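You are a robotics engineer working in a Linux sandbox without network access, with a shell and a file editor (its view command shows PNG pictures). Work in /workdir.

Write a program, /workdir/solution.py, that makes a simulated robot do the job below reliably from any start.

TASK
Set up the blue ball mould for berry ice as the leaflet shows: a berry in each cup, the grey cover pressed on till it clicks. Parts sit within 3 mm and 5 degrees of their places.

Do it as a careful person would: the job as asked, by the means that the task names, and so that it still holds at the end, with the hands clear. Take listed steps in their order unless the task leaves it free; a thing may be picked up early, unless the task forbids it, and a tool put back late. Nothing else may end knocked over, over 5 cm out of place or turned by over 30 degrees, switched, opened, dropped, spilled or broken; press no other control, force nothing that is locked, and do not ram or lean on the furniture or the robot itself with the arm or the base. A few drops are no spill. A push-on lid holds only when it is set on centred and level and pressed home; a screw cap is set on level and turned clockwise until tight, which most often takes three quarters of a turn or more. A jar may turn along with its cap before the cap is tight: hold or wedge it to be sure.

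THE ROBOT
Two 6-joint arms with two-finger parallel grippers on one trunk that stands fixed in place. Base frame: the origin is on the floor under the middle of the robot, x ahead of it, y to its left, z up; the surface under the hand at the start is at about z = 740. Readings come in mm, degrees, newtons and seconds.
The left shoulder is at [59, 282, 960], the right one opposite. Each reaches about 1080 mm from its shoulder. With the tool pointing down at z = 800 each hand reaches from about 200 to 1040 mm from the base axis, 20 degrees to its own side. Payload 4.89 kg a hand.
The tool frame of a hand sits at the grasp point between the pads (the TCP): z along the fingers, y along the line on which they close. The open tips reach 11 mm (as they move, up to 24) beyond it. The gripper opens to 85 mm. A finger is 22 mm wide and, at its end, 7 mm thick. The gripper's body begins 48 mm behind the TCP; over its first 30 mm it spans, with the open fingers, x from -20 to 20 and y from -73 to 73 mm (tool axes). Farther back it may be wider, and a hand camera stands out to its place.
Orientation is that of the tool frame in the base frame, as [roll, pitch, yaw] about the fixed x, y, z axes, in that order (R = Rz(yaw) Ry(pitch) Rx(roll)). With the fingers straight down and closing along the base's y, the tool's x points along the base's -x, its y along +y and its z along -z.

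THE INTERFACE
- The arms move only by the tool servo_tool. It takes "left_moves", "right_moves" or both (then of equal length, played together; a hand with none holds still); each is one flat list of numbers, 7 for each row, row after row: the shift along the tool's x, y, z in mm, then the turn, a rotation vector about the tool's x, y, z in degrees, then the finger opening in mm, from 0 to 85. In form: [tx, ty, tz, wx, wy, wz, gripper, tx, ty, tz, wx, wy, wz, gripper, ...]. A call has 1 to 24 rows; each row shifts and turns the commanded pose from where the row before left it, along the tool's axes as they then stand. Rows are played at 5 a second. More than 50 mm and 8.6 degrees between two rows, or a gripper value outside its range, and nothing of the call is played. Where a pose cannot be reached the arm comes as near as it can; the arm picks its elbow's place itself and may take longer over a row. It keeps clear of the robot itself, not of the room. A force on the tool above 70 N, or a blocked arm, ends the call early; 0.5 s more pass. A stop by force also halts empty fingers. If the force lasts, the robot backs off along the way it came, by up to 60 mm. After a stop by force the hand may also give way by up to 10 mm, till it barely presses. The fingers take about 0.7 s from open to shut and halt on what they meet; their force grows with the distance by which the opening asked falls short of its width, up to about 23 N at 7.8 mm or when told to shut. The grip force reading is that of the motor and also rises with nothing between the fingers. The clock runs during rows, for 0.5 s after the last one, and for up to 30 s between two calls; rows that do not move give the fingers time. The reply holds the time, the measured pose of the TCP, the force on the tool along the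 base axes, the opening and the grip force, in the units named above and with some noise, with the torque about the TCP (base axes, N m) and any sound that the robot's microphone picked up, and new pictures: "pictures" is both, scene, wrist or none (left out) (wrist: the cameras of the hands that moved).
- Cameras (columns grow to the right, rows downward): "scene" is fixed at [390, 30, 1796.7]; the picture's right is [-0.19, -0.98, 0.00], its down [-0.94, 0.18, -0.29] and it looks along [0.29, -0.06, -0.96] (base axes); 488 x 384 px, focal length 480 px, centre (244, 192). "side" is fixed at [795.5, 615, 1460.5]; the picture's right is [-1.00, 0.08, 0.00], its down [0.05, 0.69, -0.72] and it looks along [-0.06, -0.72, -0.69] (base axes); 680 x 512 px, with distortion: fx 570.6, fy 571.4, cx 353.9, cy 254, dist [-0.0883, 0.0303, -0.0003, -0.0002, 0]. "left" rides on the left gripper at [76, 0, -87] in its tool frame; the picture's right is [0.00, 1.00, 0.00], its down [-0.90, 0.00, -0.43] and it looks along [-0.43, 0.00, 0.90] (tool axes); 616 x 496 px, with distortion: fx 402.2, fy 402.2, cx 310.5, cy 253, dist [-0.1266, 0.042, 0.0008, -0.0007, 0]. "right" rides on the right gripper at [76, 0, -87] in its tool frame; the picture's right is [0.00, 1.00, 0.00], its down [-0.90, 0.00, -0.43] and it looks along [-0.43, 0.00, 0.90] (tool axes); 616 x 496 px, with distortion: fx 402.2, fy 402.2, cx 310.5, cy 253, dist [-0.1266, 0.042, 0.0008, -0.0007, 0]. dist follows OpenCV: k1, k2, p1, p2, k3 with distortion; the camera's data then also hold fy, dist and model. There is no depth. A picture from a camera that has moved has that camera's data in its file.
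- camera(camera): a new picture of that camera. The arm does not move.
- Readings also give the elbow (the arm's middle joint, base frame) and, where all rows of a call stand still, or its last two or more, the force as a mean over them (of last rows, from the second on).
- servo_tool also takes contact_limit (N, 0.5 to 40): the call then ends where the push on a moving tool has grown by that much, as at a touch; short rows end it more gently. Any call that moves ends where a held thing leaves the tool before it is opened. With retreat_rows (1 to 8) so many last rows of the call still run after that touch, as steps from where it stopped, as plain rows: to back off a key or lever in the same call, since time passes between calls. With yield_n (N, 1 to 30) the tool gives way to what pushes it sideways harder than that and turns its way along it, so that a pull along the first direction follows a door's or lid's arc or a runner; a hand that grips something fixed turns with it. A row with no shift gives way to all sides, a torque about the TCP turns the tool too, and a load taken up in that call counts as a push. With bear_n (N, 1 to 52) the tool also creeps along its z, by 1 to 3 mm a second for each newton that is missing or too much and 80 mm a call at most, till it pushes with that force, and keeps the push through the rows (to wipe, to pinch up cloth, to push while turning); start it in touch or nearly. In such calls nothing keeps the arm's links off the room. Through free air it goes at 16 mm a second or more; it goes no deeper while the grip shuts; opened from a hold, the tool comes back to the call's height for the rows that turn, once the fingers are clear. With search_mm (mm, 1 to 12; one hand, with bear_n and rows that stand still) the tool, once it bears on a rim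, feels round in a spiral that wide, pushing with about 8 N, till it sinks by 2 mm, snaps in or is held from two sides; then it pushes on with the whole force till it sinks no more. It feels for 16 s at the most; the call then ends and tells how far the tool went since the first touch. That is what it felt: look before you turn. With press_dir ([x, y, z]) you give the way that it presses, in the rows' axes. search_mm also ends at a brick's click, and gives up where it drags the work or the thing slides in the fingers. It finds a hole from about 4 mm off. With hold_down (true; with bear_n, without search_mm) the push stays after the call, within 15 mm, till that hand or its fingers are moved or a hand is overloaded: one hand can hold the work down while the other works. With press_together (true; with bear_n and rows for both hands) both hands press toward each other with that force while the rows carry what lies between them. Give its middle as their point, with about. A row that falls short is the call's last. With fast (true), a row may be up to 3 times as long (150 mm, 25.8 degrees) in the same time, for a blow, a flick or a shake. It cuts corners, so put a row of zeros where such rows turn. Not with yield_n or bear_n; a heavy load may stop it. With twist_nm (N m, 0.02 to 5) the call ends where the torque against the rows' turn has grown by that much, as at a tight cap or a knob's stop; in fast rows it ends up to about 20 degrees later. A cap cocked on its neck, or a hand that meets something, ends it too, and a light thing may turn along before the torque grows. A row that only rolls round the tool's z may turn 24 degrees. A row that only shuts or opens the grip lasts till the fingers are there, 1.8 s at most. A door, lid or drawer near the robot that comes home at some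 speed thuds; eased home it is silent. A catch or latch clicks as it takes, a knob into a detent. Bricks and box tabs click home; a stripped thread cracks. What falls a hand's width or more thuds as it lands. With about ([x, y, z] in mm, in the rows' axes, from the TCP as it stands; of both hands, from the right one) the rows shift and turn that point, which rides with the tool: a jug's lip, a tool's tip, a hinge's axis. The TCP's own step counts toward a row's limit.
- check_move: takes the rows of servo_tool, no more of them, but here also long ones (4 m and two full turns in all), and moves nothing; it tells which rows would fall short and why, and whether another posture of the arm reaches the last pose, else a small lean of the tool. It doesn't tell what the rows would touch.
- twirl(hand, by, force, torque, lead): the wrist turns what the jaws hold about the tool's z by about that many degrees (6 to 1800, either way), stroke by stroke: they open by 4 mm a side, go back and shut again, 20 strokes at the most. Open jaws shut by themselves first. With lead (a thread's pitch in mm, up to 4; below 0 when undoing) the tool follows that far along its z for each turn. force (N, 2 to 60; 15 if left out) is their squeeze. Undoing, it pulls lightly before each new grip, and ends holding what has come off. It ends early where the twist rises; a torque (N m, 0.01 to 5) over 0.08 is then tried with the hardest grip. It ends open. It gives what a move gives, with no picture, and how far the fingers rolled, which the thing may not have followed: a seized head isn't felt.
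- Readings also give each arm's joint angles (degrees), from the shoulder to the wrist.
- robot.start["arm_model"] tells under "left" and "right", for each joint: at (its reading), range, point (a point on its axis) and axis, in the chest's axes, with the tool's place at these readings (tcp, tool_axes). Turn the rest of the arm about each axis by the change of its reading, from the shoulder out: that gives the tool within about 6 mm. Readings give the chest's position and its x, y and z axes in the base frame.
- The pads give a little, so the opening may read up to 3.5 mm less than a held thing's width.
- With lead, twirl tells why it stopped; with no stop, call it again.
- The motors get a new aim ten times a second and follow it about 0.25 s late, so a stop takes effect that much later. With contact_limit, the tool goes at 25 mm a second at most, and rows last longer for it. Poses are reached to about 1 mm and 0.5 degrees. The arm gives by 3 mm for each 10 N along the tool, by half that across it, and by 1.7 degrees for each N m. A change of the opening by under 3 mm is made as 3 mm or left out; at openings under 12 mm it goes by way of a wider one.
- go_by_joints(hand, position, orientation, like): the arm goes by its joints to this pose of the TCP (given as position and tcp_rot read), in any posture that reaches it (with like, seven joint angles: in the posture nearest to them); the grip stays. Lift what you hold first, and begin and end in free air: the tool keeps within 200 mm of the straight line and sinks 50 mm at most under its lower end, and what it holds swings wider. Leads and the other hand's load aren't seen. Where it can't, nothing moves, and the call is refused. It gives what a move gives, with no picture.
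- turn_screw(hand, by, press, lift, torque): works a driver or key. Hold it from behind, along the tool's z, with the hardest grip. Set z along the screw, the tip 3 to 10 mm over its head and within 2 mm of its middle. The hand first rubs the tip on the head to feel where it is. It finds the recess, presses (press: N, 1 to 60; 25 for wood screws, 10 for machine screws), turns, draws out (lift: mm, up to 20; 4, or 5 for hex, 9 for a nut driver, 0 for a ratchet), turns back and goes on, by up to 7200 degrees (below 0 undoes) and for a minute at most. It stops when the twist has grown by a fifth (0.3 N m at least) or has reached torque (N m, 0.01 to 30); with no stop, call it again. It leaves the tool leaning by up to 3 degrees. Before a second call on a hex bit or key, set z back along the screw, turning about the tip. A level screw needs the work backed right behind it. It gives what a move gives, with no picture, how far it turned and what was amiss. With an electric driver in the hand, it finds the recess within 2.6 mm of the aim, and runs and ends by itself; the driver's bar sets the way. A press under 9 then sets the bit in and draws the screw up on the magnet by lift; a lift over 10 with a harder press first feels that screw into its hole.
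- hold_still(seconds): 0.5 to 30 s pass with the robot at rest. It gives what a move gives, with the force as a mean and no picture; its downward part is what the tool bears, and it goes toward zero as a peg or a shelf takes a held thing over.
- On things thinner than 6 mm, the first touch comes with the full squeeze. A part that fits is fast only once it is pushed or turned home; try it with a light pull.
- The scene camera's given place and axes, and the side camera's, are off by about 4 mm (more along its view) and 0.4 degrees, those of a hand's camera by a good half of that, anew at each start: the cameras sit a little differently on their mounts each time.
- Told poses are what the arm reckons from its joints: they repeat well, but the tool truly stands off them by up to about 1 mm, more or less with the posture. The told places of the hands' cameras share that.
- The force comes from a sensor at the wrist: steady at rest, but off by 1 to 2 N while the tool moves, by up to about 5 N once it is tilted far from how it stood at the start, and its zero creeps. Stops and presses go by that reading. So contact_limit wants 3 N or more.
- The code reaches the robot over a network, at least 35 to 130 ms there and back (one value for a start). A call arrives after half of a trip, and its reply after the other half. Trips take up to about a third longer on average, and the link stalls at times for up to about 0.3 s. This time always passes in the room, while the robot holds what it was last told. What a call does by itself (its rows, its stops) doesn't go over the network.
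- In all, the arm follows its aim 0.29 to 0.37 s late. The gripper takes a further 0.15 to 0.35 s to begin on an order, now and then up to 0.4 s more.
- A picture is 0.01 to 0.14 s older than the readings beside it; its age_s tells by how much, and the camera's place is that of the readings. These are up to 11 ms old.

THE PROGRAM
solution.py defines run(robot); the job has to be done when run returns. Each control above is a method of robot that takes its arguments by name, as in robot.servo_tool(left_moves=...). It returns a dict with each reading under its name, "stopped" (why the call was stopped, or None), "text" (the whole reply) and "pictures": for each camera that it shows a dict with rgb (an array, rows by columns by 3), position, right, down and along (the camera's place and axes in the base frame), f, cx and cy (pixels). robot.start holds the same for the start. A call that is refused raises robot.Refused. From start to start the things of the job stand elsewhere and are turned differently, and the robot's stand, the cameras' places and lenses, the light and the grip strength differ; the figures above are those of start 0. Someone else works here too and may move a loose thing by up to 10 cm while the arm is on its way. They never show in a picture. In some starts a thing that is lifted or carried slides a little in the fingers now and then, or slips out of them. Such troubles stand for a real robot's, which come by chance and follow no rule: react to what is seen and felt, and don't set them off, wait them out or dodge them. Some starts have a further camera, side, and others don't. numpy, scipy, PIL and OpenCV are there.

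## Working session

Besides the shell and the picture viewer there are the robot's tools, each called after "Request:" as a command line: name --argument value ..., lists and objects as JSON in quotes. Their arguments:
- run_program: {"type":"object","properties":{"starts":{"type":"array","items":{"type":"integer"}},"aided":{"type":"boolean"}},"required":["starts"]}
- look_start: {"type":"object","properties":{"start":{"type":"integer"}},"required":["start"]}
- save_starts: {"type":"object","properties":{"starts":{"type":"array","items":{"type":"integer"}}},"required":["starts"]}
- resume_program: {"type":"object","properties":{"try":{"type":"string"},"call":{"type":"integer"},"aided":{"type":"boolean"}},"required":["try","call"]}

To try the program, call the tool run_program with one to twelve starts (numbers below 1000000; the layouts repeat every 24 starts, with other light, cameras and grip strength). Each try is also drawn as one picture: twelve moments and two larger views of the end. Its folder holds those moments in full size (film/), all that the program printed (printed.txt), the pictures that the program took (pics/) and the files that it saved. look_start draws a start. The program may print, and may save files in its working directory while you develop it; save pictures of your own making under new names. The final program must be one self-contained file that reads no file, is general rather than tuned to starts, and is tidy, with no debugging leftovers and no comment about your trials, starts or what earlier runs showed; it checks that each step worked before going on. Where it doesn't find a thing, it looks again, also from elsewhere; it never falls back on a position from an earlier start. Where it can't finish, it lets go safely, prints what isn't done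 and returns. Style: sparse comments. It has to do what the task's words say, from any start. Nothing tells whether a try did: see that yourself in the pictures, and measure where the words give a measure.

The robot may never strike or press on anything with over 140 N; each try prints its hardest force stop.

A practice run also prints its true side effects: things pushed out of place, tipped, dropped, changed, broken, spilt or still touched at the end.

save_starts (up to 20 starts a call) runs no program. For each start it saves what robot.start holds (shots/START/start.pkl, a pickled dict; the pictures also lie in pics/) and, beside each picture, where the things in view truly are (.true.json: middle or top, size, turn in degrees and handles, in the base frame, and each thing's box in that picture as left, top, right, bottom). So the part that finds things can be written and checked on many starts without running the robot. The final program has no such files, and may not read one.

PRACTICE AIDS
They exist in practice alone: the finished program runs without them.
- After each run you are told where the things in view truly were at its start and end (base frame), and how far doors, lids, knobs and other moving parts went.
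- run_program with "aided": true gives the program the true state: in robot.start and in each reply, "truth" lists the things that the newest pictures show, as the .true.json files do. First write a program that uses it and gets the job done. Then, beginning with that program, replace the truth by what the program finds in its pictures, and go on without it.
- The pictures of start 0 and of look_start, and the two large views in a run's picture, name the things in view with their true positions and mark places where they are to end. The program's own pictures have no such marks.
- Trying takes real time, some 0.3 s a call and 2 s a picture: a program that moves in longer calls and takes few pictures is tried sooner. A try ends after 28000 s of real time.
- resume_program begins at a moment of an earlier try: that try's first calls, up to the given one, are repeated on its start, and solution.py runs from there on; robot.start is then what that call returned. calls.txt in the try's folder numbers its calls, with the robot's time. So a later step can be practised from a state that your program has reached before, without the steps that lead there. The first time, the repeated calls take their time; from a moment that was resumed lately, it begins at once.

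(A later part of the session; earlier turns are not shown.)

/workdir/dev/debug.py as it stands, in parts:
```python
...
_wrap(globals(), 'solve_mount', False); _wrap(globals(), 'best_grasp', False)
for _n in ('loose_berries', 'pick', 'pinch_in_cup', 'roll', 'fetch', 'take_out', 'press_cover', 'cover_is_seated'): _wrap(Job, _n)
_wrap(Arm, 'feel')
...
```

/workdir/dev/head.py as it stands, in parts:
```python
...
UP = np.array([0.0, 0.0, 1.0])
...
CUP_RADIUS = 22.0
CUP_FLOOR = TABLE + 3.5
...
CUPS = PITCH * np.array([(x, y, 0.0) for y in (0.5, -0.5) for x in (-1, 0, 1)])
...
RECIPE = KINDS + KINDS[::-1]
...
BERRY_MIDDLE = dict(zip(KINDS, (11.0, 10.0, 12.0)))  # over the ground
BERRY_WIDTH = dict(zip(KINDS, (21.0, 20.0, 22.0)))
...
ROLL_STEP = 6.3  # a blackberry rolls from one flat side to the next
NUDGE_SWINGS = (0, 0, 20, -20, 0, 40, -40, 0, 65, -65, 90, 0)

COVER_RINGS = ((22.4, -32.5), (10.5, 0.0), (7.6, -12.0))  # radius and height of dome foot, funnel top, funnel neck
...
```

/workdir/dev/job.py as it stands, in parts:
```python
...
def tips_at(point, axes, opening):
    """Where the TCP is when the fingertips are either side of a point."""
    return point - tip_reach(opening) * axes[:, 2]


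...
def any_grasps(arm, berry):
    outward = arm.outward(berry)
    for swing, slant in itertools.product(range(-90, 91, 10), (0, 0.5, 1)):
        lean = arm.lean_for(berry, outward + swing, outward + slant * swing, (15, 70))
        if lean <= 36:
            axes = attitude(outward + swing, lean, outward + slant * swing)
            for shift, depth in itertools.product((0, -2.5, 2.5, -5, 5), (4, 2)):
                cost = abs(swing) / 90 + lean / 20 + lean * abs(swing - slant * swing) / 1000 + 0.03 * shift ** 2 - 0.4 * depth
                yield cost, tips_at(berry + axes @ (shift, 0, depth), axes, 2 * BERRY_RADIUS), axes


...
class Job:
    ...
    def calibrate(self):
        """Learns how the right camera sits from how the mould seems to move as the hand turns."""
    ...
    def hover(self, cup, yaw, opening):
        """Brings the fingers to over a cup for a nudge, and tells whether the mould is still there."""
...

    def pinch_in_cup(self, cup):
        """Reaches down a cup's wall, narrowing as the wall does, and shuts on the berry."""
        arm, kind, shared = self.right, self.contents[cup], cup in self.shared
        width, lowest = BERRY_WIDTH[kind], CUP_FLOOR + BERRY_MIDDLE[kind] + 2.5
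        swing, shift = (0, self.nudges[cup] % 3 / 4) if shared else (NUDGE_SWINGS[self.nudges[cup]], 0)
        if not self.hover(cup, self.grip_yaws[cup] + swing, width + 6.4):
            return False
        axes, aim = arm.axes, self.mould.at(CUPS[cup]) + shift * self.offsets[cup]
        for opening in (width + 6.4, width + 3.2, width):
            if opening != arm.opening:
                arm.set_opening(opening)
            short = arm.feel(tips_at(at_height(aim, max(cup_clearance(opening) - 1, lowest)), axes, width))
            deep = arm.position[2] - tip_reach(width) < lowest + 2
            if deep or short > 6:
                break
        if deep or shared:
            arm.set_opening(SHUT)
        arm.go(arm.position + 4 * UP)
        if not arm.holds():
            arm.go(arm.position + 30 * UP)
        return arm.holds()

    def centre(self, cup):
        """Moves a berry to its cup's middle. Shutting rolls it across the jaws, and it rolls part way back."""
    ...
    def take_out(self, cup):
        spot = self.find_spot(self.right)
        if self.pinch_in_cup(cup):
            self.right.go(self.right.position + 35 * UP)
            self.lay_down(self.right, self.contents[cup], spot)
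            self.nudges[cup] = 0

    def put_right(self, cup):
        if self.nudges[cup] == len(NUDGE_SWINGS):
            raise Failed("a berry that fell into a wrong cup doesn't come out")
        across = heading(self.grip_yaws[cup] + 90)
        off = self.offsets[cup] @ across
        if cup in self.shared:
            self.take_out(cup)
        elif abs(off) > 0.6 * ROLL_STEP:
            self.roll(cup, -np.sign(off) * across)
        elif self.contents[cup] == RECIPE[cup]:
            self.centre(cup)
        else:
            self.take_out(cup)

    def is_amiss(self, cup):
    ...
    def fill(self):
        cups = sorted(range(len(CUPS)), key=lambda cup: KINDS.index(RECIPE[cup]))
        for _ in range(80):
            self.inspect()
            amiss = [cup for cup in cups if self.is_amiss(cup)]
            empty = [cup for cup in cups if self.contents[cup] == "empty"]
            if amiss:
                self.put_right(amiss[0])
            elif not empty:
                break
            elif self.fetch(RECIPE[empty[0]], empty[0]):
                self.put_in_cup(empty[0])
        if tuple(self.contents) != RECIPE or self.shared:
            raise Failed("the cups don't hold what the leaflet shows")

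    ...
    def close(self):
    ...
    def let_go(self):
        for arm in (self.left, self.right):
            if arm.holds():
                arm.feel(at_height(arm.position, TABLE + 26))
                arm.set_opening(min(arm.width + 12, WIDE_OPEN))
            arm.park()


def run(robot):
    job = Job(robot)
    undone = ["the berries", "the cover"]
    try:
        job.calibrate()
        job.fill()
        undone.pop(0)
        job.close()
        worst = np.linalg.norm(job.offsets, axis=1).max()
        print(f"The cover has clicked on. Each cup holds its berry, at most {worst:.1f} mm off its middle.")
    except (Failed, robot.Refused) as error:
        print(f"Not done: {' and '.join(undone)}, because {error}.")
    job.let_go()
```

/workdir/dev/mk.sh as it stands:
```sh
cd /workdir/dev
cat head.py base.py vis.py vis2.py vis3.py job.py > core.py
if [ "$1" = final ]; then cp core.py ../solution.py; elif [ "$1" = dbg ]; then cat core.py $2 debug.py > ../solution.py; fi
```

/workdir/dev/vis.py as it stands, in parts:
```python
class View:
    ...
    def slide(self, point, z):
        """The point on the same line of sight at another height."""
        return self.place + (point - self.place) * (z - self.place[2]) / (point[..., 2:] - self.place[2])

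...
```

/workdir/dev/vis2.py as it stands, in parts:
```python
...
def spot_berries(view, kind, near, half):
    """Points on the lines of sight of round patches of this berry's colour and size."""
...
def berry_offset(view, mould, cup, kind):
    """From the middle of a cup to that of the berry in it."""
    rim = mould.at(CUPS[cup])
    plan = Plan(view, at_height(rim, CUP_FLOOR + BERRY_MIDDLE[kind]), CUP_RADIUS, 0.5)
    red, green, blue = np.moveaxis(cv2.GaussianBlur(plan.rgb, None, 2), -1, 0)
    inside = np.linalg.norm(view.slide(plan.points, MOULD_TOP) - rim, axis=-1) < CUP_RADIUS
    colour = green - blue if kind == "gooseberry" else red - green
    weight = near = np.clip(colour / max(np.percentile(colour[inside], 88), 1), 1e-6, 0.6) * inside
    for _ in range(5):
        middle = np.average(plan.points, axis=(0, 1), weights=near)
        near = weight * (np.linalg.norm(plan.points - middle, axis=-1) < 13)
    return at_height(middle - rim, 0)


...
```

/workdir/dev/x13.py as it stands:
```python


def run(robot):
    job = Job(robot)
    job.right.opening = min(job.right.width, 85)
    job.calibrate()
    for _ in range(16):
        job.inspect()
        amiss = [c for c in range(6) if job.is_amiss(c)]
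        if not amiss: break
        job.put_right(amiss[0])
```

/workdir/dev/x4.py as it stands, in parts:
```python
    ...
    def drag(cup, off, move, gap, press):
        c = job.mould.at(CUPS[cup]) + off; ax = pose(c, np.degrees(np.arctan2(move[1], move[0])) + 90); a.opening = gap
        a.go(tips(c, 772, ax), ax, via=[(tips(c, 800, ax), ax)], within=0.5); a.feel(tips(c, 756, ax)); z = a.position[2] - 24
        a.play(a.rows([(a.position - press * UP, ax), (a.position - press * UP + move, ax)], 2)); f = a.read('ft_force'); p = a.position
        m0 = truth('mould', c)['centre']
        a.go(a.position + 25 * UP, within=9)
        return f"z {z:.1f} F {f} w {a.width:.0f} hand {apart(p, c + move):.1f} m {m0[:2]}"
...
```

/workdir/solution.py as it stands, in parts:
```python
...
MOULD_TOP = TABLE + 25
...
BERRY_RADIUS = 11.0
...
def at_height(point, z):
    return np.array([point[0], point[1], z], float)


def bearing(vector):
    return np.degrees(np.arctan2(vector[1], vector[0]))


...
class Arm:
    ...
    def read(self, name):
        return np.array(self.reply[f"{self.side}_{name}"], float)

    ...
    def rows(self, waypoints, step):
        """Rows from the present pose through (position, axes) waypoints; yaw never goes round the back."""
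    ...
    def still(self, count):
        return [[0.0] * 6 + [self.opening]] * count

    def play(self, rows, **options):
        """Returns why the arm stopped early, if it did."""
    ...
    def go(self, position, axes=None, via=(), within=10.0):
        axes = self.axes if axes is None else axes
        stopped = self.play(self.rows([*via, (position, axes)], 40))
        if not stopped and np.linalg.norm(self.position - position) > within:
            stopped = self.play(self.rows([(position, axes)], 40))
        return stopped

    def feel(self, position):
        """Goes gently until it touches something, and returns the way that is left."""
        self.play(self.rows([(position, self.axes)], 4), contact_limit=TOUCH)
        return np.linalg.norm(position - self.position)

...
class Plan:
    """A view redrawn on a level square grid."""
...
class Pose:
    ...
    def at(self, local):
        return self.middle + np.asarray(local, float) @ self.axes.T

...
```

```bash
cd /workdir && cp dev/job.py dev/job_v38.py && python3 - <<'E'
import re
p='dev/head.py'; s=open(p).read()
s=s.replace('''NUDGE_SWINGS = (0, 0, 20, -20, 0, 40, -40, 0, 65, -65, 90, 0)
''','''SHADE = np.array([1.0, -0.5, 0.0])  # from the middle of a berry's lit part to its own
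NUDGE_SWINGS = 2 * (0, 0, 20, 90, -20, 45, 65, -45, -65, 0)
''')
open(p,'w').write(s)
p='dev/vis2.py'; s=open(p).read()
s=s.replace('''    plan = Plan(view, at_height(rim, CUP_FLOOR + BERRY_MIDDLE[kind]), CUP_RADIUS, 0.5)''','''    plan = Plan(view, at_height(rim, CUP_FLOOR + BERRY_MIDDLE[kind] + 2.5), CUP_RADIUS, 0.5)''')
s=s.replace('''    return at_height(middle - rim, 0)
''','''    return at_height(middle - rim, 0) + SHADE
''')
open(p,'w').write(s)
p='dev/job.py'; s=open(p).read()
s=s.replace('''    def pinch_in_cup(self, cup):''','''    def drag(self, cup):
        """Bears on a berry with the narrowed fingertips and draws it past the middle, as it gives and springs back."""
        arm, offset = self.right, self.offsets[cup]
        size = np.linalg.norm(offset)
        opening = BERRY_WIDTH[self.contents[cup]] + 1 - 1.4 * np.clip(size, 2.8, 7)
        if self.hover(cup, bearing(offset) + 90, opening):
            start = self.mould.at(CUPS[cup]) + offset
            arm.go(tips_at(start + 7 * UP, arm.axes, opening), within=1)
            arm.feel(tips_at(start - 9 * UP, arm.axes, opening))
            pressed = arm.position - 1.5 * UP
            way = [(pressed, arm.axes), (pressed - offset * (size + 2.5) / size, arm.axes)]
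            arm.play(arm.rows(way, 1) + arm.still(2))
            arm.go(arm.position + 25 * UP)

    def pinch_in_cup(self, cup):''')
s=s.replace('''        swing, shift = (0, self.nudges[cup] % 3 / 4) if shared else (NUDGE_SWINGS[self.nudges[cup]], 0)
''','''        swing = NUDGE_SWINGS[self.nudges[cup]] / (3 if kind == "blackberry" else 1)
        swing, shift = (0, self.nudges[cup] % 3 / 4) if shared else (swing, 0)
''')
s=s.replace('''        elif self.contents[cup] == RECIPE[cup]:
            self.centre(cup)
        else:
            self.take_out(cup)
''','''        elif self.contents[cup] != RECIPE[cup]:
            self.take_out(cup)
        elif self.nudges[cup] < 2 or self.nudges[cup] % 2:
            self.centre(cup)
        else:
            self.drag(cup)
''')
s=s.replace("for _ in range(80):","for _ in range(120):")
open(p,'w').write(s)
p='dev/debug.py'; s=open(p).read()
s=s.replace("'roll', 'fetch'","'roll', 'drag', 'fetch'")
open(p,'w').write(s)
E
sh dev/mk.sh dbg x13.py; python3 -c "import ast;ast.parse(open('solution.py').read())"
```

```text
(no output)
```

Request:
resume_program --try "030_start15" --call 211 --aided true

```text
start 15: the program ran to its end; ended at 541 s after 95 calls; force stops 0; side effects: none; picture: runs/041_start15/film.png
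truly, at the start (base frame, mm): blue ball mould middle [828.0, -56.0, 753.0], turned -172.0 degrees; frozen raspberry middle [703.0, 91.0, 759.0], turned 98.0 degrees; frozen raspberry middle [723.0, 301.0, 759.0], turned 46.0 degrees; frozen blackberry middle [724.0, 241.0, 758.0], turned -179.0 degrees; frozen blackberry middle [894.0, 268.0, 758.0], turned -125.0 degrees; frozen gooseberry middle [794.0, 322.0, 752.0], turned -125.0 degrees; frozen gooseberry middle [741.0, 83.0, 760.0], turned 174.0 degrees; grey dome cover middle [804.0, -293.0, 767.0], turned -113.0 degrees; white berry board middle [800.0, 185.0, 745.0], turned -96.0 degrees; green cover board middle [810.0, -314.0, 745.0], turned -95.0 degrees
truly, at the end (base frame, mm): blue ball mould middle [831.0, -59.0, 753.0], turned -172.0 degrees; frozen raspberry middle [775.0, -40.0, 755.0], turned 108.0 degrees; frozen raspberry middle [888.0, -78.0, 755.0], turned 14.0 degrees; frozen blackberry middle [828.0, -32.0, 753.0], turned 98.0 degrees; frozen blackberry middle [834.0, -86.0, 754.0], turned -76.0 degrees; frozen gooseberry middle [794.0, 322.0, 752.0], turned -125.0 degrees; frozen gooseberry middle [880.0, -26.0, 754.0], turned 41.0 degrees; grey dome cover middle [804.0, -293.0, 767.0], turned -113.0 degrees; berry ice leaflet middle [1057.0, -88.0, 873.0], turned -89.0 degrees; white berry board middle [800.0, 185.0, 745.0], turned -96.0 degrees; green cover board middle [810.0, -314.0, 745.0], turned -95.0 degrees
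nudges [0, 1, 7, 0, 0, 0] events 20:LEFTg12 44:LEFTg12 83:LEFTg12
```

```bash
cd /workdir && grep -E "INSPECT|drag|pinch|roll" runs/041_start15/log.txt | cut -c1-260
```

```text
 13  412.1 INSPECT | 0r [ 1.  -0.6] T[ 0.5 -1. ]t0 | 1b [ 1.7 -1. ] T[ 1.7 -1.4]t99 | 2g [-4.7 -2.8] T[-5.1 -2.8]t100 | 4b [-1. -1.] T[-0.7 -1.6]t82 | 5r [ 0.4 -0.7] T[ 0.5 -1. ]t0
 21  423.9 pinch_in_cup(,2) -> False
 23  426.4 INSPECT | 0r [ 1.  -0.5] T[ 0.5 -1. ]t0 | 1b [ 1.8 -1.1] T[ 1.7 -1.4]t99 | 2g [-4.8 -3. ] T[-5.1 -2.8]t100 | 4b [-1.  -0.9] T[-0.7 -1.6]t82 | 5r [ 0.4 -0.7] T[ 0.5 -1. ]t0
 30  437.4 pinch_in_cup(,1) -> True
 37  447.5 INSPECT | 0r [ 1.  -0.4] T[1.5 0. ]t0 | 1b [-0.5  0.4] T[0.7 0.6]t99 | 2g [-4.8 -2.9] T[-5.1 -2.8]t100 | 4b [-1.  -0.7] T[-0.7 -0.6]t82 | 5r [ 0.4 -0.7] T[ 0.5 -0. ]t0
 45  460.5 pinch_in_cup(,2) -> False
 47  463.1 INSPECT | 0r [ 1.  -0.3] T[0.5 0. ]t0 | 1b [-0.3  0.5] T[-0.3  0.6]t99 | 2g [-5. -3.] T[-6.1 -2.8]t100 | 4b [-0.9 -0.7] T[-0.7 -0.6]t82 | 5r [ 0.3 -0.7] T[-0.5 -0. ]t0
 53  474.1 drag(,2) -> None
 56  478.9 INSPECT | 0r [ 0.7 -0.4] T[0.5 0. ]t0 | 1b [-0.3  0.3] T[-0.3  0.6]t99 | 2g [-4.3 -3. ] T[-4.1 -2.8]t100 | 4b [-1. -1.] T[-0.7 -0.6]t82 | 5r [ 0.2 -0.8] T[-0.5 -0. ]t0
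 65  492.1 pinch_in_cup(,2) -> False
 67  495.8 INSPECT | 0r [ 0.7 -0.5] T[0.5 0. ]t0 | 1b [-0.6  0.6] T[0.7 0.6]t99 | 2g [-4.1 -3. ] T[-4.1 -2.8]t100 | 4b [-1.3 -0.9] T[-0.7 -0.6]t82 | 5r [ 0.1 -0.7] T[-0.5 -0. ]t0
 73  506.4 drag(,2) -> None
 76  511.1 INSPECT | 0r [ 0.4 -0.7] T[0.5 0. ]t0 | 1b [-0.3  0.6] T[0.7 0.6]t99 | 2g [-2.9 -2.3] T[-2.1 -1.8]t100 | 4b [-1.6 -1. ] T[-0.7 -0.6]t82 | 5r [-0.2 -0.7] T[-0.5 -0. ]t0
 84  523.7 pinch_in_cup(,2) -> False
 86  527.4 INSPECT | 0r [ 0.8 -0.4] T[0.5 0. ]t0 | 1b [-0.4  0.6] T[0.7 0.6]t99 | 2g [-1.  -2.5] T[-0.1 -1.8]t100 | 4b [-1.2 -0.6] T[-0.7 -0.6]t82 | 5r [-0.  -0.6] T[-0.5 -0. ]t0
 92  537.3 drag(,2) -> None
 95  541.3 INSPECT | 0r [ 0.6 -0.4] T[0.5 0. ]t0 | 1b [-0.4  0.3] T[0.7 0.6]t99 | 2g [-0.8 -1.7] T[-0.1 -0.8]t100 | 4b [-1.  -0.6] T[-0.7 -0.6]t82 | 5r [ 0.1 -0.3] T[ 0.5 -0. ]t0
```

Request:
resume_program --try "030_start7" --call 165 --aided true

```text
start 7: the program ran to its end; ended at 391 s after 61 calls; force stops 0; side effects: none; picture: runs/042_start7/film.png
truly, at the start (base frame, mm): blue ball mould middle [882.0, -92.0, 753.0], turned -164.0 degrees; frozen raspberry middle [785.0, 305.0, 759.0], turned 127.0 degrees; frozen raspberry middle [742.0, 282.0, 759.0], turned 132.0 degrees; frozen blackberry middle [845.0, 210.0, 758.0], turned -114.0 degrees; frozen blackberry middle [809.0, 144.0, 758.0], turned 136.0 degrees; frozen gooseberry middle [876.0, 167.0, 760.0], turned 22.0 degrees; frozen gooseberry middle [978.0, 250.0, 752.0], turned -57.0 degrees; grey dome cover middle [811.0, -395.0, 767.0], turned -162.0 degrees; white berry board middle [828.0, 209.0, 745.0], turned -89.0 degrees; green cover board middle [814.0, -349.0, 745.0], turned -75.0 degrees
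truly, at the end (base frame, mm): blue ball mould middle [883.0, -91.0, 753.0], turned -165.0 degrees; frozen raspberry middle [941.0, -101.0, 753.0], turned 31.0 degrees; frozen raspberry middle [824.0, -79.0, 753.0], turned -26.0 degrees; frozen blackberry middle [845.0, 210.0, 758.0], turned -114.0 degrees; frozen blackberry middle [809.0, 144.0, 758.0], turned 136.0 degrees; frozen gooseberry middle [876.0, 167.0, 760.0], turned 22.0 degrees; frozen gooseberry middle [978.0, 250.0, 752.0], turned -57.0 degrees; grey dome cover middle [811.0, -395.0, 767.0], turned -162.0 degrees; berry ice leaflet middle [1118.0, -28.0, 873.0], turned -91.0 degrees; green cover board middle [814.0, -349.0, 745.0], turned -75.0 degrees; white berry board middle [828.0, 209.0, 745.0], turned -89.0 degrees
nudges [3, 0, 0, 0, 0, 1] events 34:LEFTg12
```

```bash
cd /workdir && grep -E "INSPECT|drag|pinch|roll" runs/042_start7/log.txt | cut -c1-260
```

```text
 13  319.6 INSPECT | 0r [ 6.8 -3.4] T[ 6.6 -2.9]t101 | 5r [-3.9  4.3] T[-4.6  4.9]t101
 20  330.2 pinch_in_cup(,0) -> True
 27  339.4 INSPECT | 0r [ 0.9 -2.2] T[ 0.4 -2.9]t101 | 5r [-4.   4.3] T[-4.4  4.9]t101
 35  352.4 pinch_in_cup(,0) -> False
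 37  356.2 INSPECT | 0r [ 0.8 -2.2] T[ 0.4 -2.9]t101 | 5r [-3.8  4.4] T[-4.4  4.9]t101
 44  366.2 drag(,0) -> None
 47  370.1 INSPECT | 0r [ 0.  -0.5] T[-0.6  0.1]t101 | 5r [-3.7  4.2] T[-4.4  4.9]t101
 54  381.1 pinch_in_cup(,5) -> True
 61  391.1 INSPECT | 0r [ 0.1 -0.4] T[-0.6  0.1]t101 | 5r [-0.6  1.6] T[-0.4  1.9]t101
```

```bash
cd /workdir && python3 - <<'E'
p='dev/job.py'; s=open(p).read()
old=s[s.index("def run(robot):"):]
new='''def run(robot):
    job = Job(robot)
    undone = ["the berries", "the cover"]
    try:
        job.calibrate()
        job.fill()
        undone.pop(0)
        job.close()
        worst = np.linalg.norm(job.offsets, axis=1).max()
        print(f"The cover has clicked on. Each cup holds its berry, at most {worst:.1f} mm off its middle.")
        if worst > 3:
            print("Not done: a berry didn't come within 3 mm of its place.")
    except (Failed, robot.Refused) as error:
        print(f"Not done: {' and '.join(undone)}, because {error}.")
    finally:
        job.let_go()
'''
s=s.replace(old,new); open(p,'w').write(s)
E
sh dev/mk.sh final; python3 -m pyflakes solution.py 2>&1 | head; awk 'length>120{print FILENAME":"NR": "length}' solution.py; python3 - <<'E'
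import re,ast
s=open('/workdir/solution.py').read()
names=set(re.findall(r'^\s*def (\w+)',s,re.M))|{n for l in re.findall(r'^([A-Z_, ]+) =',s,re.M) for n in l.replace(' ','').split(',')}
print([n for n in names if len(re.findall(r'\b'+n+r'\b',s))<2])
E
awk 'length>120' solution.py
```

```text
python3.13: No module named pyflakes
solution.py:242: 121
solution.py:471: 121
solution.py:590: 125
solution.py:676: 127
solution.py:1118: 123
[]
        pad = [(12, inner - 2, tip + 1), (12, inner + 9, tip + 1), (12, inner - 2, tip - 42), (12, inner + 19, tip - 25)]
    sights = [(kind, view.slide(sight, MOULD_TOP - 4)) for kind in KINDS for sight in spot_berries(view, kind, near, 100)
    return ((across ** 2 - along ** 2) / (across ** 2 + along ** 2 + 0.05 ** 2) * weight).sum((-2, -1)), weight.sum((-2, -1))
                cost = abs(swing) / 90 + lean / 20 + lean * abs(swing - slant * swing) / 1000 + 0.03 * shift ** 2 - 0.4 * depth
        """Sets the cover down on a place; with rest, that is the mould, and it goes back to rest if the mould has gone."""
```

```bash
cd /workdir && python3 - <<'E'
def sub(p,a,b):
    s=open(p).read(); assert s.count(a)==1,(p,a); open(p,'w').write(s.replace(a,b))
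sub('dev/vis.py','''        pad = [(12, inner - 2, tip + 1), (12, inner + 9, tip + 1), (12, inner - 2, tip - 42), (12, inner + 19, tip - 25)]
''','''        pad = [(12, inner + out, tip - back) for out, back in ((-2, -1), (9, -1), (-2, 42), (19, 25))]
''')
sub('dev/vis2.py','''    sights = [(kind, view.slide(sight, MOULD_TOP - 4)) for kind in KINDS for sight in spot_berries(view, kind, near, 100)
''','''    sights = [(kind, view.slide(sight, MOULD_TOP - 4))
              for kind in KINDS for sight in spot_berries(view, kind, near, 100)
''')
sub('dev/vis3.py','''    return ((across ** 2 - along ** 2) / (across ** 2 + along ** 2 + 0.05 ** 2) * weight).sum((-2, -1)), weight.sum((-2, -1))
''','''    agreement = (across ** 2 - along ** 2) / (across ** 2 + along ** 2 + 0.05 ** 2)
    return (agreement * weight).sum((-2, -1)), weight.sum((-2, -1))
''')
sub('dev/job.py','''                cost = abs(swing) / 90 + lean / 20 + lean * abs(swing - slant * swing) / 1000 + 0.03 * shift ** 2 - 0.4 * depth
                yield cost, tips_at(berry + axes @ (shift, 0, depth), axes, 2 * BERRY_RADIUS), axes
''','''                position = tips_at(berry + axes @ (shift, 0, depth), axes, 2 * BERRY_RADIUS)
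                yield awkward + 0.03 * shift ** 2 - 0.4 * depth, position, axes
''')
sub('dev/job.py','''            for shift, depth in itertools.product((0, -2.5''','''            awkward = abs(swing) / 90 + lean / 20 + lean * abs(swing - slant * swing) / 1000
            for shift, depth in itertools.product((0, -2.5''')
sub('dev/job.py','''Sets the cover down on a place; with rest, that is the mould, and it goes back to rest if the mould has gone.''','''Sets the cover down on a place. With rest, the place is the mould; if that has gone, it goes back to rest.''')
E
sh dev/mk.sh final; awk 'length>120' solution.py; python3 -c "import solution"; wc solution.py
```

```text
 1201  6671 55946 solution.py
```

Request:
run_program --starts '[124,125,126,127,128,129]'

```text
start 124: the program ran to its end; ended at 301 s after 186 calls; force stops 0; side effects: none; picture: runs/043_start124/film.png
truly, at the start (base frame, mm): blue ball mould middle [842.0, -299.0, 753.0], turned 62.0 degrees; frozen raspberry middle [662.0, -73.0, 751.0], turned -34.0 degrees; frozen raspberry middle [769.0, -22.0, 759.0], turned -169.0 degrees; frozen blackberry middle [683.0, 91.0, 758.0], turned 116.0 degrees; frozen blackberry middle [815.0, 3.0, 758.0], turned 171.0 degrees; frozen gooseberry middle [779.0, -129.0, 752.0], turned 78.0 degrees; frozen gooseberry middle [714.0, -25.0, 760.0], turned -22.0 degrees; grey dome cover middle [806.0, -545.0, 767.0], turned 41.0 degrees; white berry board middle [774.0, 38.0, 745.0], turned -79.0 degrees; green cover board middle [802.0, -559.0, 745.0], turned -88.0 degrees
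truly, at the end (base frame, mm): blue ball mould middle [841.0, -304.0, 753.0], turned 63.0 degrees; frozen raspberry middle [889.0, -269.0, 755.0], turned -51.0 degrees; frozen raspberry middle [794.0, -339.0, 755.0], turned 169.0 degrees; frozen blackberry middle [866.0, -317.0, 753.0], turned 90.0 degrees; frozen blackberry middle [818.0, -292.0, 753.0], turned 82.0 degrees; frozen gooseberry middle [841.0, -245.0, 756.0], turned 76.0 degrees; frozen gooseberry middle [841.0, -364.0, 756.0], turned -41.0 degrees; grey dome cover middle [841.0, -304.0, 780.0], turned 64.0 degrees
The cover has clicked on. Each cup holds its berry, at most 1.2 mm off its middle.

start 125: the program ran to its end; ended at 311 s after 183 calls; force stops 0; side effects: none; picture: runs/043_start125/film.png
truly, at the start (base frame, mm): blue ball mould middle [799.0, -230.0, 753.0], turned -155.0 degrees; frozen raspberry middle [945.0, 44.0, 759.0], turned 15.0 degrees; frozen raspberry middle [716.0, 13.0, 751.0], turned -152.0 degrees; frozen blackberry middle [753.0, -41.0, 758.0], turned 163.0 degrees; frozen blackberry middle [897.0, -81.0, 758.0], turned 151.0 degrees; frozen gooseberry middle [880.0, -21.0, 760.0], turned 154.0 degrees; frozen gooseberry middle [835.0, -58.0, 760.0], turned -96.0 degrees; grey dome cover middle [851.0, -479.0, 767.0], turned -101.0 degrees; white berry board middle [846.0, 14.0, 745.0], turned -92.0 degrees; green cover board middle [851.0, -479.0, 745.0], turned -101.0 degrees
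truly, at the end (base frame, mm): blue ball mould middle [797.0, -227.0, 753.0], turned -155.0 degrees; frozen raspberry middle [857.0, -228.0, 755.0], turned 0.0 degrees; frozen raspberry middle [737.0, -226.0, 755.0], turned -147.0 degrees; frozen blackberry middle [786.0, -203.0, 753.0], turned 86.0 degrees; frozen blackberry middle [807.0, -250.0, 753.0], turned 85.0 degrees; frozen gooseberry middle [760.0, -273.0, 756.0], turned 147.0 degrees; frozen gooseberry middle [833.0, -180.0, 756.0], turned -98.0 degrees; grey dome cover middle [797.0, -226.0, 780.0], turned 25.0 degrees
The cover has clicked on. Each cup holds its berry, at most 1.6 mm off its middle.

start 126: the program ran to its end; ended at 354 s after 196 calls; force stops 0; side effects: none; picture: runs/043_start126/film.png
truly, at the start (base frame, mm): blue ball mould middle [726.0, -204.0, 753.0], turned 103.0 degrees; frozen raspberry middle [661.0, 168.0, 751.0], turned -15.0 degrees; frozen raspberry middle [864.0, 38.0, 759.0], turned 75.0 degrees; frozen blackberry middle [640.0, 4.0, 750.0], turned -9.0 degrees; frozen blackberry middle [844.0, 180.0, 752.0], turned 176.0 degrees; frozen gooseberry middle [751.0, 153.0, 760.0], turned 38.0 degrees; frozen gooseberry middle [788.0, 22.0, 760.0], turned -22.0 degrees; grey dome cover middle [765.0, -466.0, 767.0], turned -115.0 degrees; green cover board middle [783.0, -465.0, 745.0], turned -93.0 degrees; white berry board middle [789.0, 53.0, 745.0], turned -94.0 degrees
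truly, at the end (base frame, mm): blue ball mould middle [726.0, -200.0, 753.0], turned 103.0 degrees; frozen raspberry middle [712.0, -258.0, 755.0], turned -34.0 degrees; frozen raspberry middle [740.0, -141.0, 755.0], turned 68.0 degrees; frozen blackberry middle [752.0, -194.0, 753.0], turned -87.0 degrees; frozen blackberry middle [699.0, -206.0, 753.0], turned -85.0 degrees; frozen gooseberry middle [687.0, -154.0, 756.0], turned 12.0 degrees; frozen gooseberry middle [762.0, -246.0, 756.0], turned -37.0 degrees; grey dome cover middle [726.0, -200.0, 780.0], turned 103.0 degrees; green cover board middle [783.0, -465.0, 745.0], turned -93.0 degrees
The cover has clicked on. Each cup holds its berry, at most 1.6 mm off its middle.

start 127: the program ran to its end; ended at 476 s after 256 calls; force stops 0; side effects: none; picture: runs/043_start127/film.png
truly, at the start (base frame, mm): blue ball mould middle [882.0, -92.0, 753.0], turned -164.0 degrees; frozen raspberry middle [785.0, 305.0, 759.0], turned 127.0 degrees; frozen raspberry middle [742.0, 282.0, 759.0], turned 132.0 degrees; frozen blackberry middle [845.0, 210.0, 758.0], turned -114.0 degrees; frozen blackberry middle [809.0, 144.0, 758.0], turned 136.0 degrees; frozen gooseberry middle [876.0, 167.0, 760.0], turned 22.0 degrees; frozen gooseberry middle [978.0, 250.0, 752.0], turned -57.0 degrees; grey dome cover middle [811.0, -395.0, 767.0], turned -162.0 degrees; green cover board middle [814.0, -349.0, 745.0], turned -75.0 degrees; white berry board middle [828.0, 209.0, 745.0], turned -89.0 degrees
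truly, at the end (base frame, mm): blue ball mould middle [882.0, -91.0, 753.0], turned -164.0 degrees; frozen raspberry middle [940.0, -101.0, 755.0], turned 91.0 degrees; frozen raspberry middle [823.0, -80.0, 755.0], turned 108.0 degrees; frozen blackberry middle [890.0, -116.0, 753.0], turned -75.0 degrees; frozen blackberry middle [876.0, -65.0, 753.0], turned 101.0 degrees; frozen gooseberry middle [927.0, -50.0, 756.0], turned 8.0 degrees; frozen gooseberry middle [839.0, -130.0, 756.0], turned -85.0 degrees; grey dome cover middle [882.0, -91.0, 780.0], turned -164.0 degrees
The cover has clicked on. Each cup holds its berry, at most 1.2 mm off its middle.

start 128: the program ran to its end; ended at 410 s after 232 calls; force stops 0; side effects: none; picture: runs/043_start128/film.png
truly, at the start (base frame, mm): blue ball mould middle [747.0, -133.0, 753.0], turned 160.0 degrees; frozen raspberry middle [762.0, 30.0, 759.0], turned -71.0 degrees; frozen raspberry middle [771.0, 182.0, 759.0], turned 137.0 degrees; frozen blackberry middle [903.0, 160.0, 750.0], turned -47.0 degrees; frozen blackberry middle [695.0, 16.0, 758.0], turned 48.0 degrees; frozen gooseberry middle [731.0, 72.0, 760.0], turned 89.0 degrees; frozen gooseberry middle [929.0, 66.0, 752.0], turned 16.0 degrees; grey dome cover middle [766.0, -393.0, 767.0], turned -119.0 degrees; green cover board middle [765.0, -393.0, 745.0], turned -119.0 degrees; white berry board middle [784.0, 120.0, 745.0], turned -86.0 degrees; berry ice leaflet middle [1049.0, -270.0, 873.0], turned -85.0 degrees
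truly, at the end (base frame, mm): blue ball mould middle [750.0, -136.0, 753.0], turned 159.0 degrees; frozen raspberry middle [709.0, -94.0, 755.0], turned -80.0 degrees; frozen raspberry middle [792.0, -180.0, 755.0], turned 116.0 degrees; frozen blackberry middle [741.0, -162.0, 754.0], turned -85.0 degrees; frozen blackberry middle [759.0, -112.0, 753.0], turned 105.0 degrees; frozen gooseberry middle [810.0, -130.0, 756.0], turned 76.0 degrees; frozen gooseberry middle [691.0, -143.0, 756.0], turned -1.0 degrees; grey dome cover middle [750.0, -136.0, 780.0], turned 160.0 degrees; green cover board middle [766.0, -393.0, 745.0], turned -119.0 degrees
The cover has clicked on. Each cup holds its berry, at most 1.3 mm off its middle.

start 129: the program ran to its end; ended at 449 s after 251 calls; force stops 0; side effects: none; picture: runs/043_start129/film.png
truly, at the start (base frame, mm): blue ball mould middle [711.0, -108.0, 753.0], turned 98.0 degrees; frozen raspberry middle [834.0, 104.0, 759.0], turned -89.0 degrees; frozen raspberry middle [802.0, 185.0, 759.0], turned -84.0 degrees; frozen blackberry middle [691.0, 246.0, 758.0], turned 22.0 degrees; frozen blackberry middle [665.0, 126.0, 758.0], turned 133.0 degrees; frozen gooseberry middle [771.0, 258.0, 760.0], turned -145.0 degrees; frozen gooseberry middle [611.0, 138.0, 752.0], turned 44.0 degrees; grey dome cover middle [764.0, -444.0, 767.0], turned 21.0 degrees; white berry board middle [745.0, 150.0, 745.0], turned -90.0 degrees; green cover board middle [760.0, -412.0, 745.0], turned -71.0 degrees
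truly, at the end (base frame, mm): blue ball mould middle [713.0, -113.0, 753.0], turned 98.0 degrees; frozen raspberry middle [733.0, -58.0, 755.0], turned -95.0 degrees; frozen raspberry middle [693.0, -170.0, 755.0], turned -99.0 degrees; frozen blackberry middle [687.0, -117.0, 753.0], turned -70.0 degrees; frozen blackberry middle [741.0, -111.0, 753.0], turned 101.0 degrees; frozen gooseberry middle [680.0, -65.0, 756.0], turned -163.0 degrees; frozen gooseberry middle [747.0, -163.0, 756.0], turned 42.0 degrees; grey dome cover middle [713.0, -113.0, 780.0], turned 98.0 degrees; green cover board middle [760.0, -412.0, 745.0], turned -71.0 degrees
The cover has clicked on. Each cup holds its berry, at most 1.6 mm off its middle.
```

```bash
cd /workdir && ls runs/043_start124 runs/043_start124/film && cat runs/043_start124/printed.txt && head -5 runs/043_start124/calls.txt | cut -c1-300 && cmp dev/core.py solution.py && echo same
```

```text
runs/043_start124:
calls.txt
film
film.png
pics
printed.txt
solution.py

runs/043_start124/film:
00_0s.png
01_13s.png
02_35s.png
03_53s.png
04_77s.png
05_95s.png
06_121s.png
07_143s.png
08_179s.png
09_212s.png
10_256s.png
11_301s.png
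The cover has clicked on. Each cup holds its berry, at most 1.2 mm off its middle.
1 1.5 s servo_tool
2 4.3 s servo_tool
3 5.1 s servo_tool
4 6.8 s servo_tool
5 6.8 s camera
same
```

View /workdir/runs/043_start127/film.png

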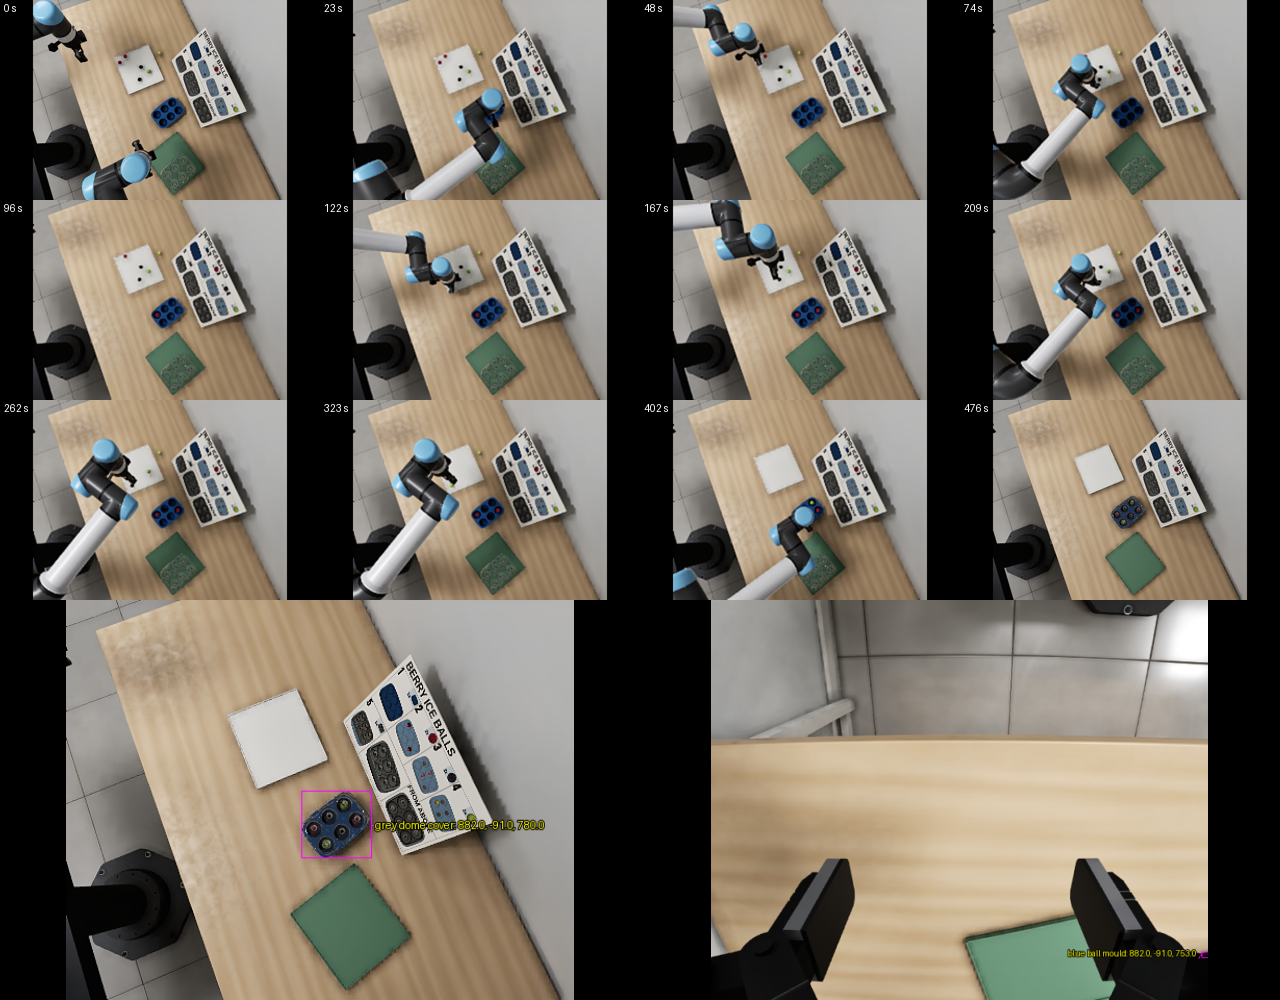

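```bash
cd /workdir && cat > dev/chk.py <<'E'
import sys,numpy as np
# line: start mould x y yaw | r r b b g g (x y) | cover x y z yaw
P=53.3; C=P*np.array([(x,y) for y in (.5,-.5) for x in (-1,0,1)]); K='rbggbr'
for l in sys.stdin:
    if not l.strip(): continue
    v=np.array(l.replace('|',' ').split(),float); m,yaw=v[1:3],np.radians(v[3]); B=v[4:16].reshape(6,2); c=v[16:]
    R=np.array([[np.cos(yaw),-np.sin(yaw)],[np.sin(yaw),np.cos(yaw)]]); d=np.linalg.norm(((B-m)@R)[:,None]-C,axis=-1)
    ok=all(K[j]==k for j,k in zip(d.argmin(1),'rrbbgg')) and len(set(d.argmin(1)))==6
    print(int(v[0]),'cups right' if ok else 'WRONG CUPS','berry offsets',d.min(1).round(1),'cover off',np.linalg.norm(c[:2]-m).round(1),'z',c[2],'turn',(c[3]-v[3]+90)%180-90)
E
python3 dev/chk.py <<'E'
124 841 -304 63 | 889 -269 794 -339 866 -317 818 -292 841 -245 841 -364 | 841 -304 780 64
125 797 -227 -155 | 857 -228 737 -226 786 -203 807 -250 760 -273 833 -180 | 797 -226 780 25
126 726 -200 103 | 712 -258 740 -141 752 -194 699 -206 687 -154 762 -246 | 726 -200 780 103
127 882 -91 -164 | 940 -101 823 -80 890 -116 876 -65 927 -50 839 -130 | 882 -91 780 -164
128 750 -136 159 | 709 -94 792 -180 741 -162 759 -112 810 -130 691 -143 | 750 -136 780 160
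129 713 -113 98 | 733 -58 693 -170 687 -117 741 -111 680 -65 747 -163 | 713 -113 780 98
E
cat dev/sheet.py dev/sheet2.py | head -50; ls v | head -40
```

```text
124 cups right berry offsets [0.4 1.  1.5 0.8 0.7 0.6] cover off 0.0 z 780.0 turn 1.0
125 cups right berry offsets [0.8 0.8 0.3 1.7 0.7 1.1] cover off 1.0 z 780.0 turn 0.0
126 cups right berry offsets [0.1 1.1 0.  1.  1.  2. ] cover off 0.0 z 780.0 turn 0.0
127 cups right berry offsets [1.1 0.4 0.9 1.4 1.3 1.6] cover off 0.0 z 780.0 turn 0.0
128 cups right berry offsets [2.1 1.8 1.2 1.  0.7 1.3] cover off 0.0 z 780.0 turn 1.0
129 cups right berry offsets [1.8 1.1 0.5 2.3 1.3 0.9] cover off 0.0 z 780.0 turn 0.0
import pickle, numpy as np, cv2, json, glob
from PIL import Image
ims=[]
for i in range(24):
    s=pickle.load(open(f'shots/{i}/start.pkl','rb'))
    im=s['pictures']['scene']['rgb'].copy()
    cv2.putText(im,str(i),(5,25),0,0.9,(255,0,0),2)
    im=cv2.resize(im,(488,384))
    ims.append(im)
    th={}
    for f in glob.glob(f'shots/{i}/pics/*.true.json'):
        for t in json.load(open(f))['things']: th[(t['name'],tuple(t['centre']))]=t
    print('==',i,list(s['pictures']),s['left_position'],s['right_position'],s['left_tcp_rot'],s['right_tcp_rot'],s['chest position'], s['pictures']['scene']['position'], s['pictures']['scene']['rgb'].shape, s['pictures']['scene']['f'], s['pictures']['left']['rgb'].shape, s['pictures']['left']['f'])
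    for k,t in sorted(th.items()):
        if 'frozen' in t['name'] and i>3: continue
        print('   ',t['name'],t['centre'],t['size'],t['yaw'],t['tilt'],t['foot_top_z'])
for k in range(2):
    rows=[np.hstack(ims[k*12+r*4:k*12+r*4+4]) for r in range(3)]
    Image.fromarray(np.vstack(rows)).save(f'v/scenes{k}.png')
import pickle, numpy as np, cv2, json, glob
from PIL import Image
ims=[]
for i in range(12):
    s=pickle.load(open(f'shots/{i}/start.pkl','rb'))
    im=s['pictures']['right']['rgb'].copy()
    cv2.putText(im,str(i),(5,25),0,0.9,(255,0,0),2)
    ims.append(im)
rows=[np.hstack(ims[r*3:r*3+3]) for r in range(3)]
Image.fromarray(np.vstack(rows)).save(f'v/r0.png')
for i in range(24):
    s=pickle.load(open(f'shots/{i}/start.pkl','rb'))
    print(i,[(c,p['f'],p['cx'],p['cy'],list(p.get('dist',[]))[:2]) for c,p in s['pictures'].items() if c in('left','right')], s['pictures']['side']['position'], s['arm_model']['right']['point'][0])
F.pkl
a.png
b.png
r0.png
scenes0.png
scenes1.png
```

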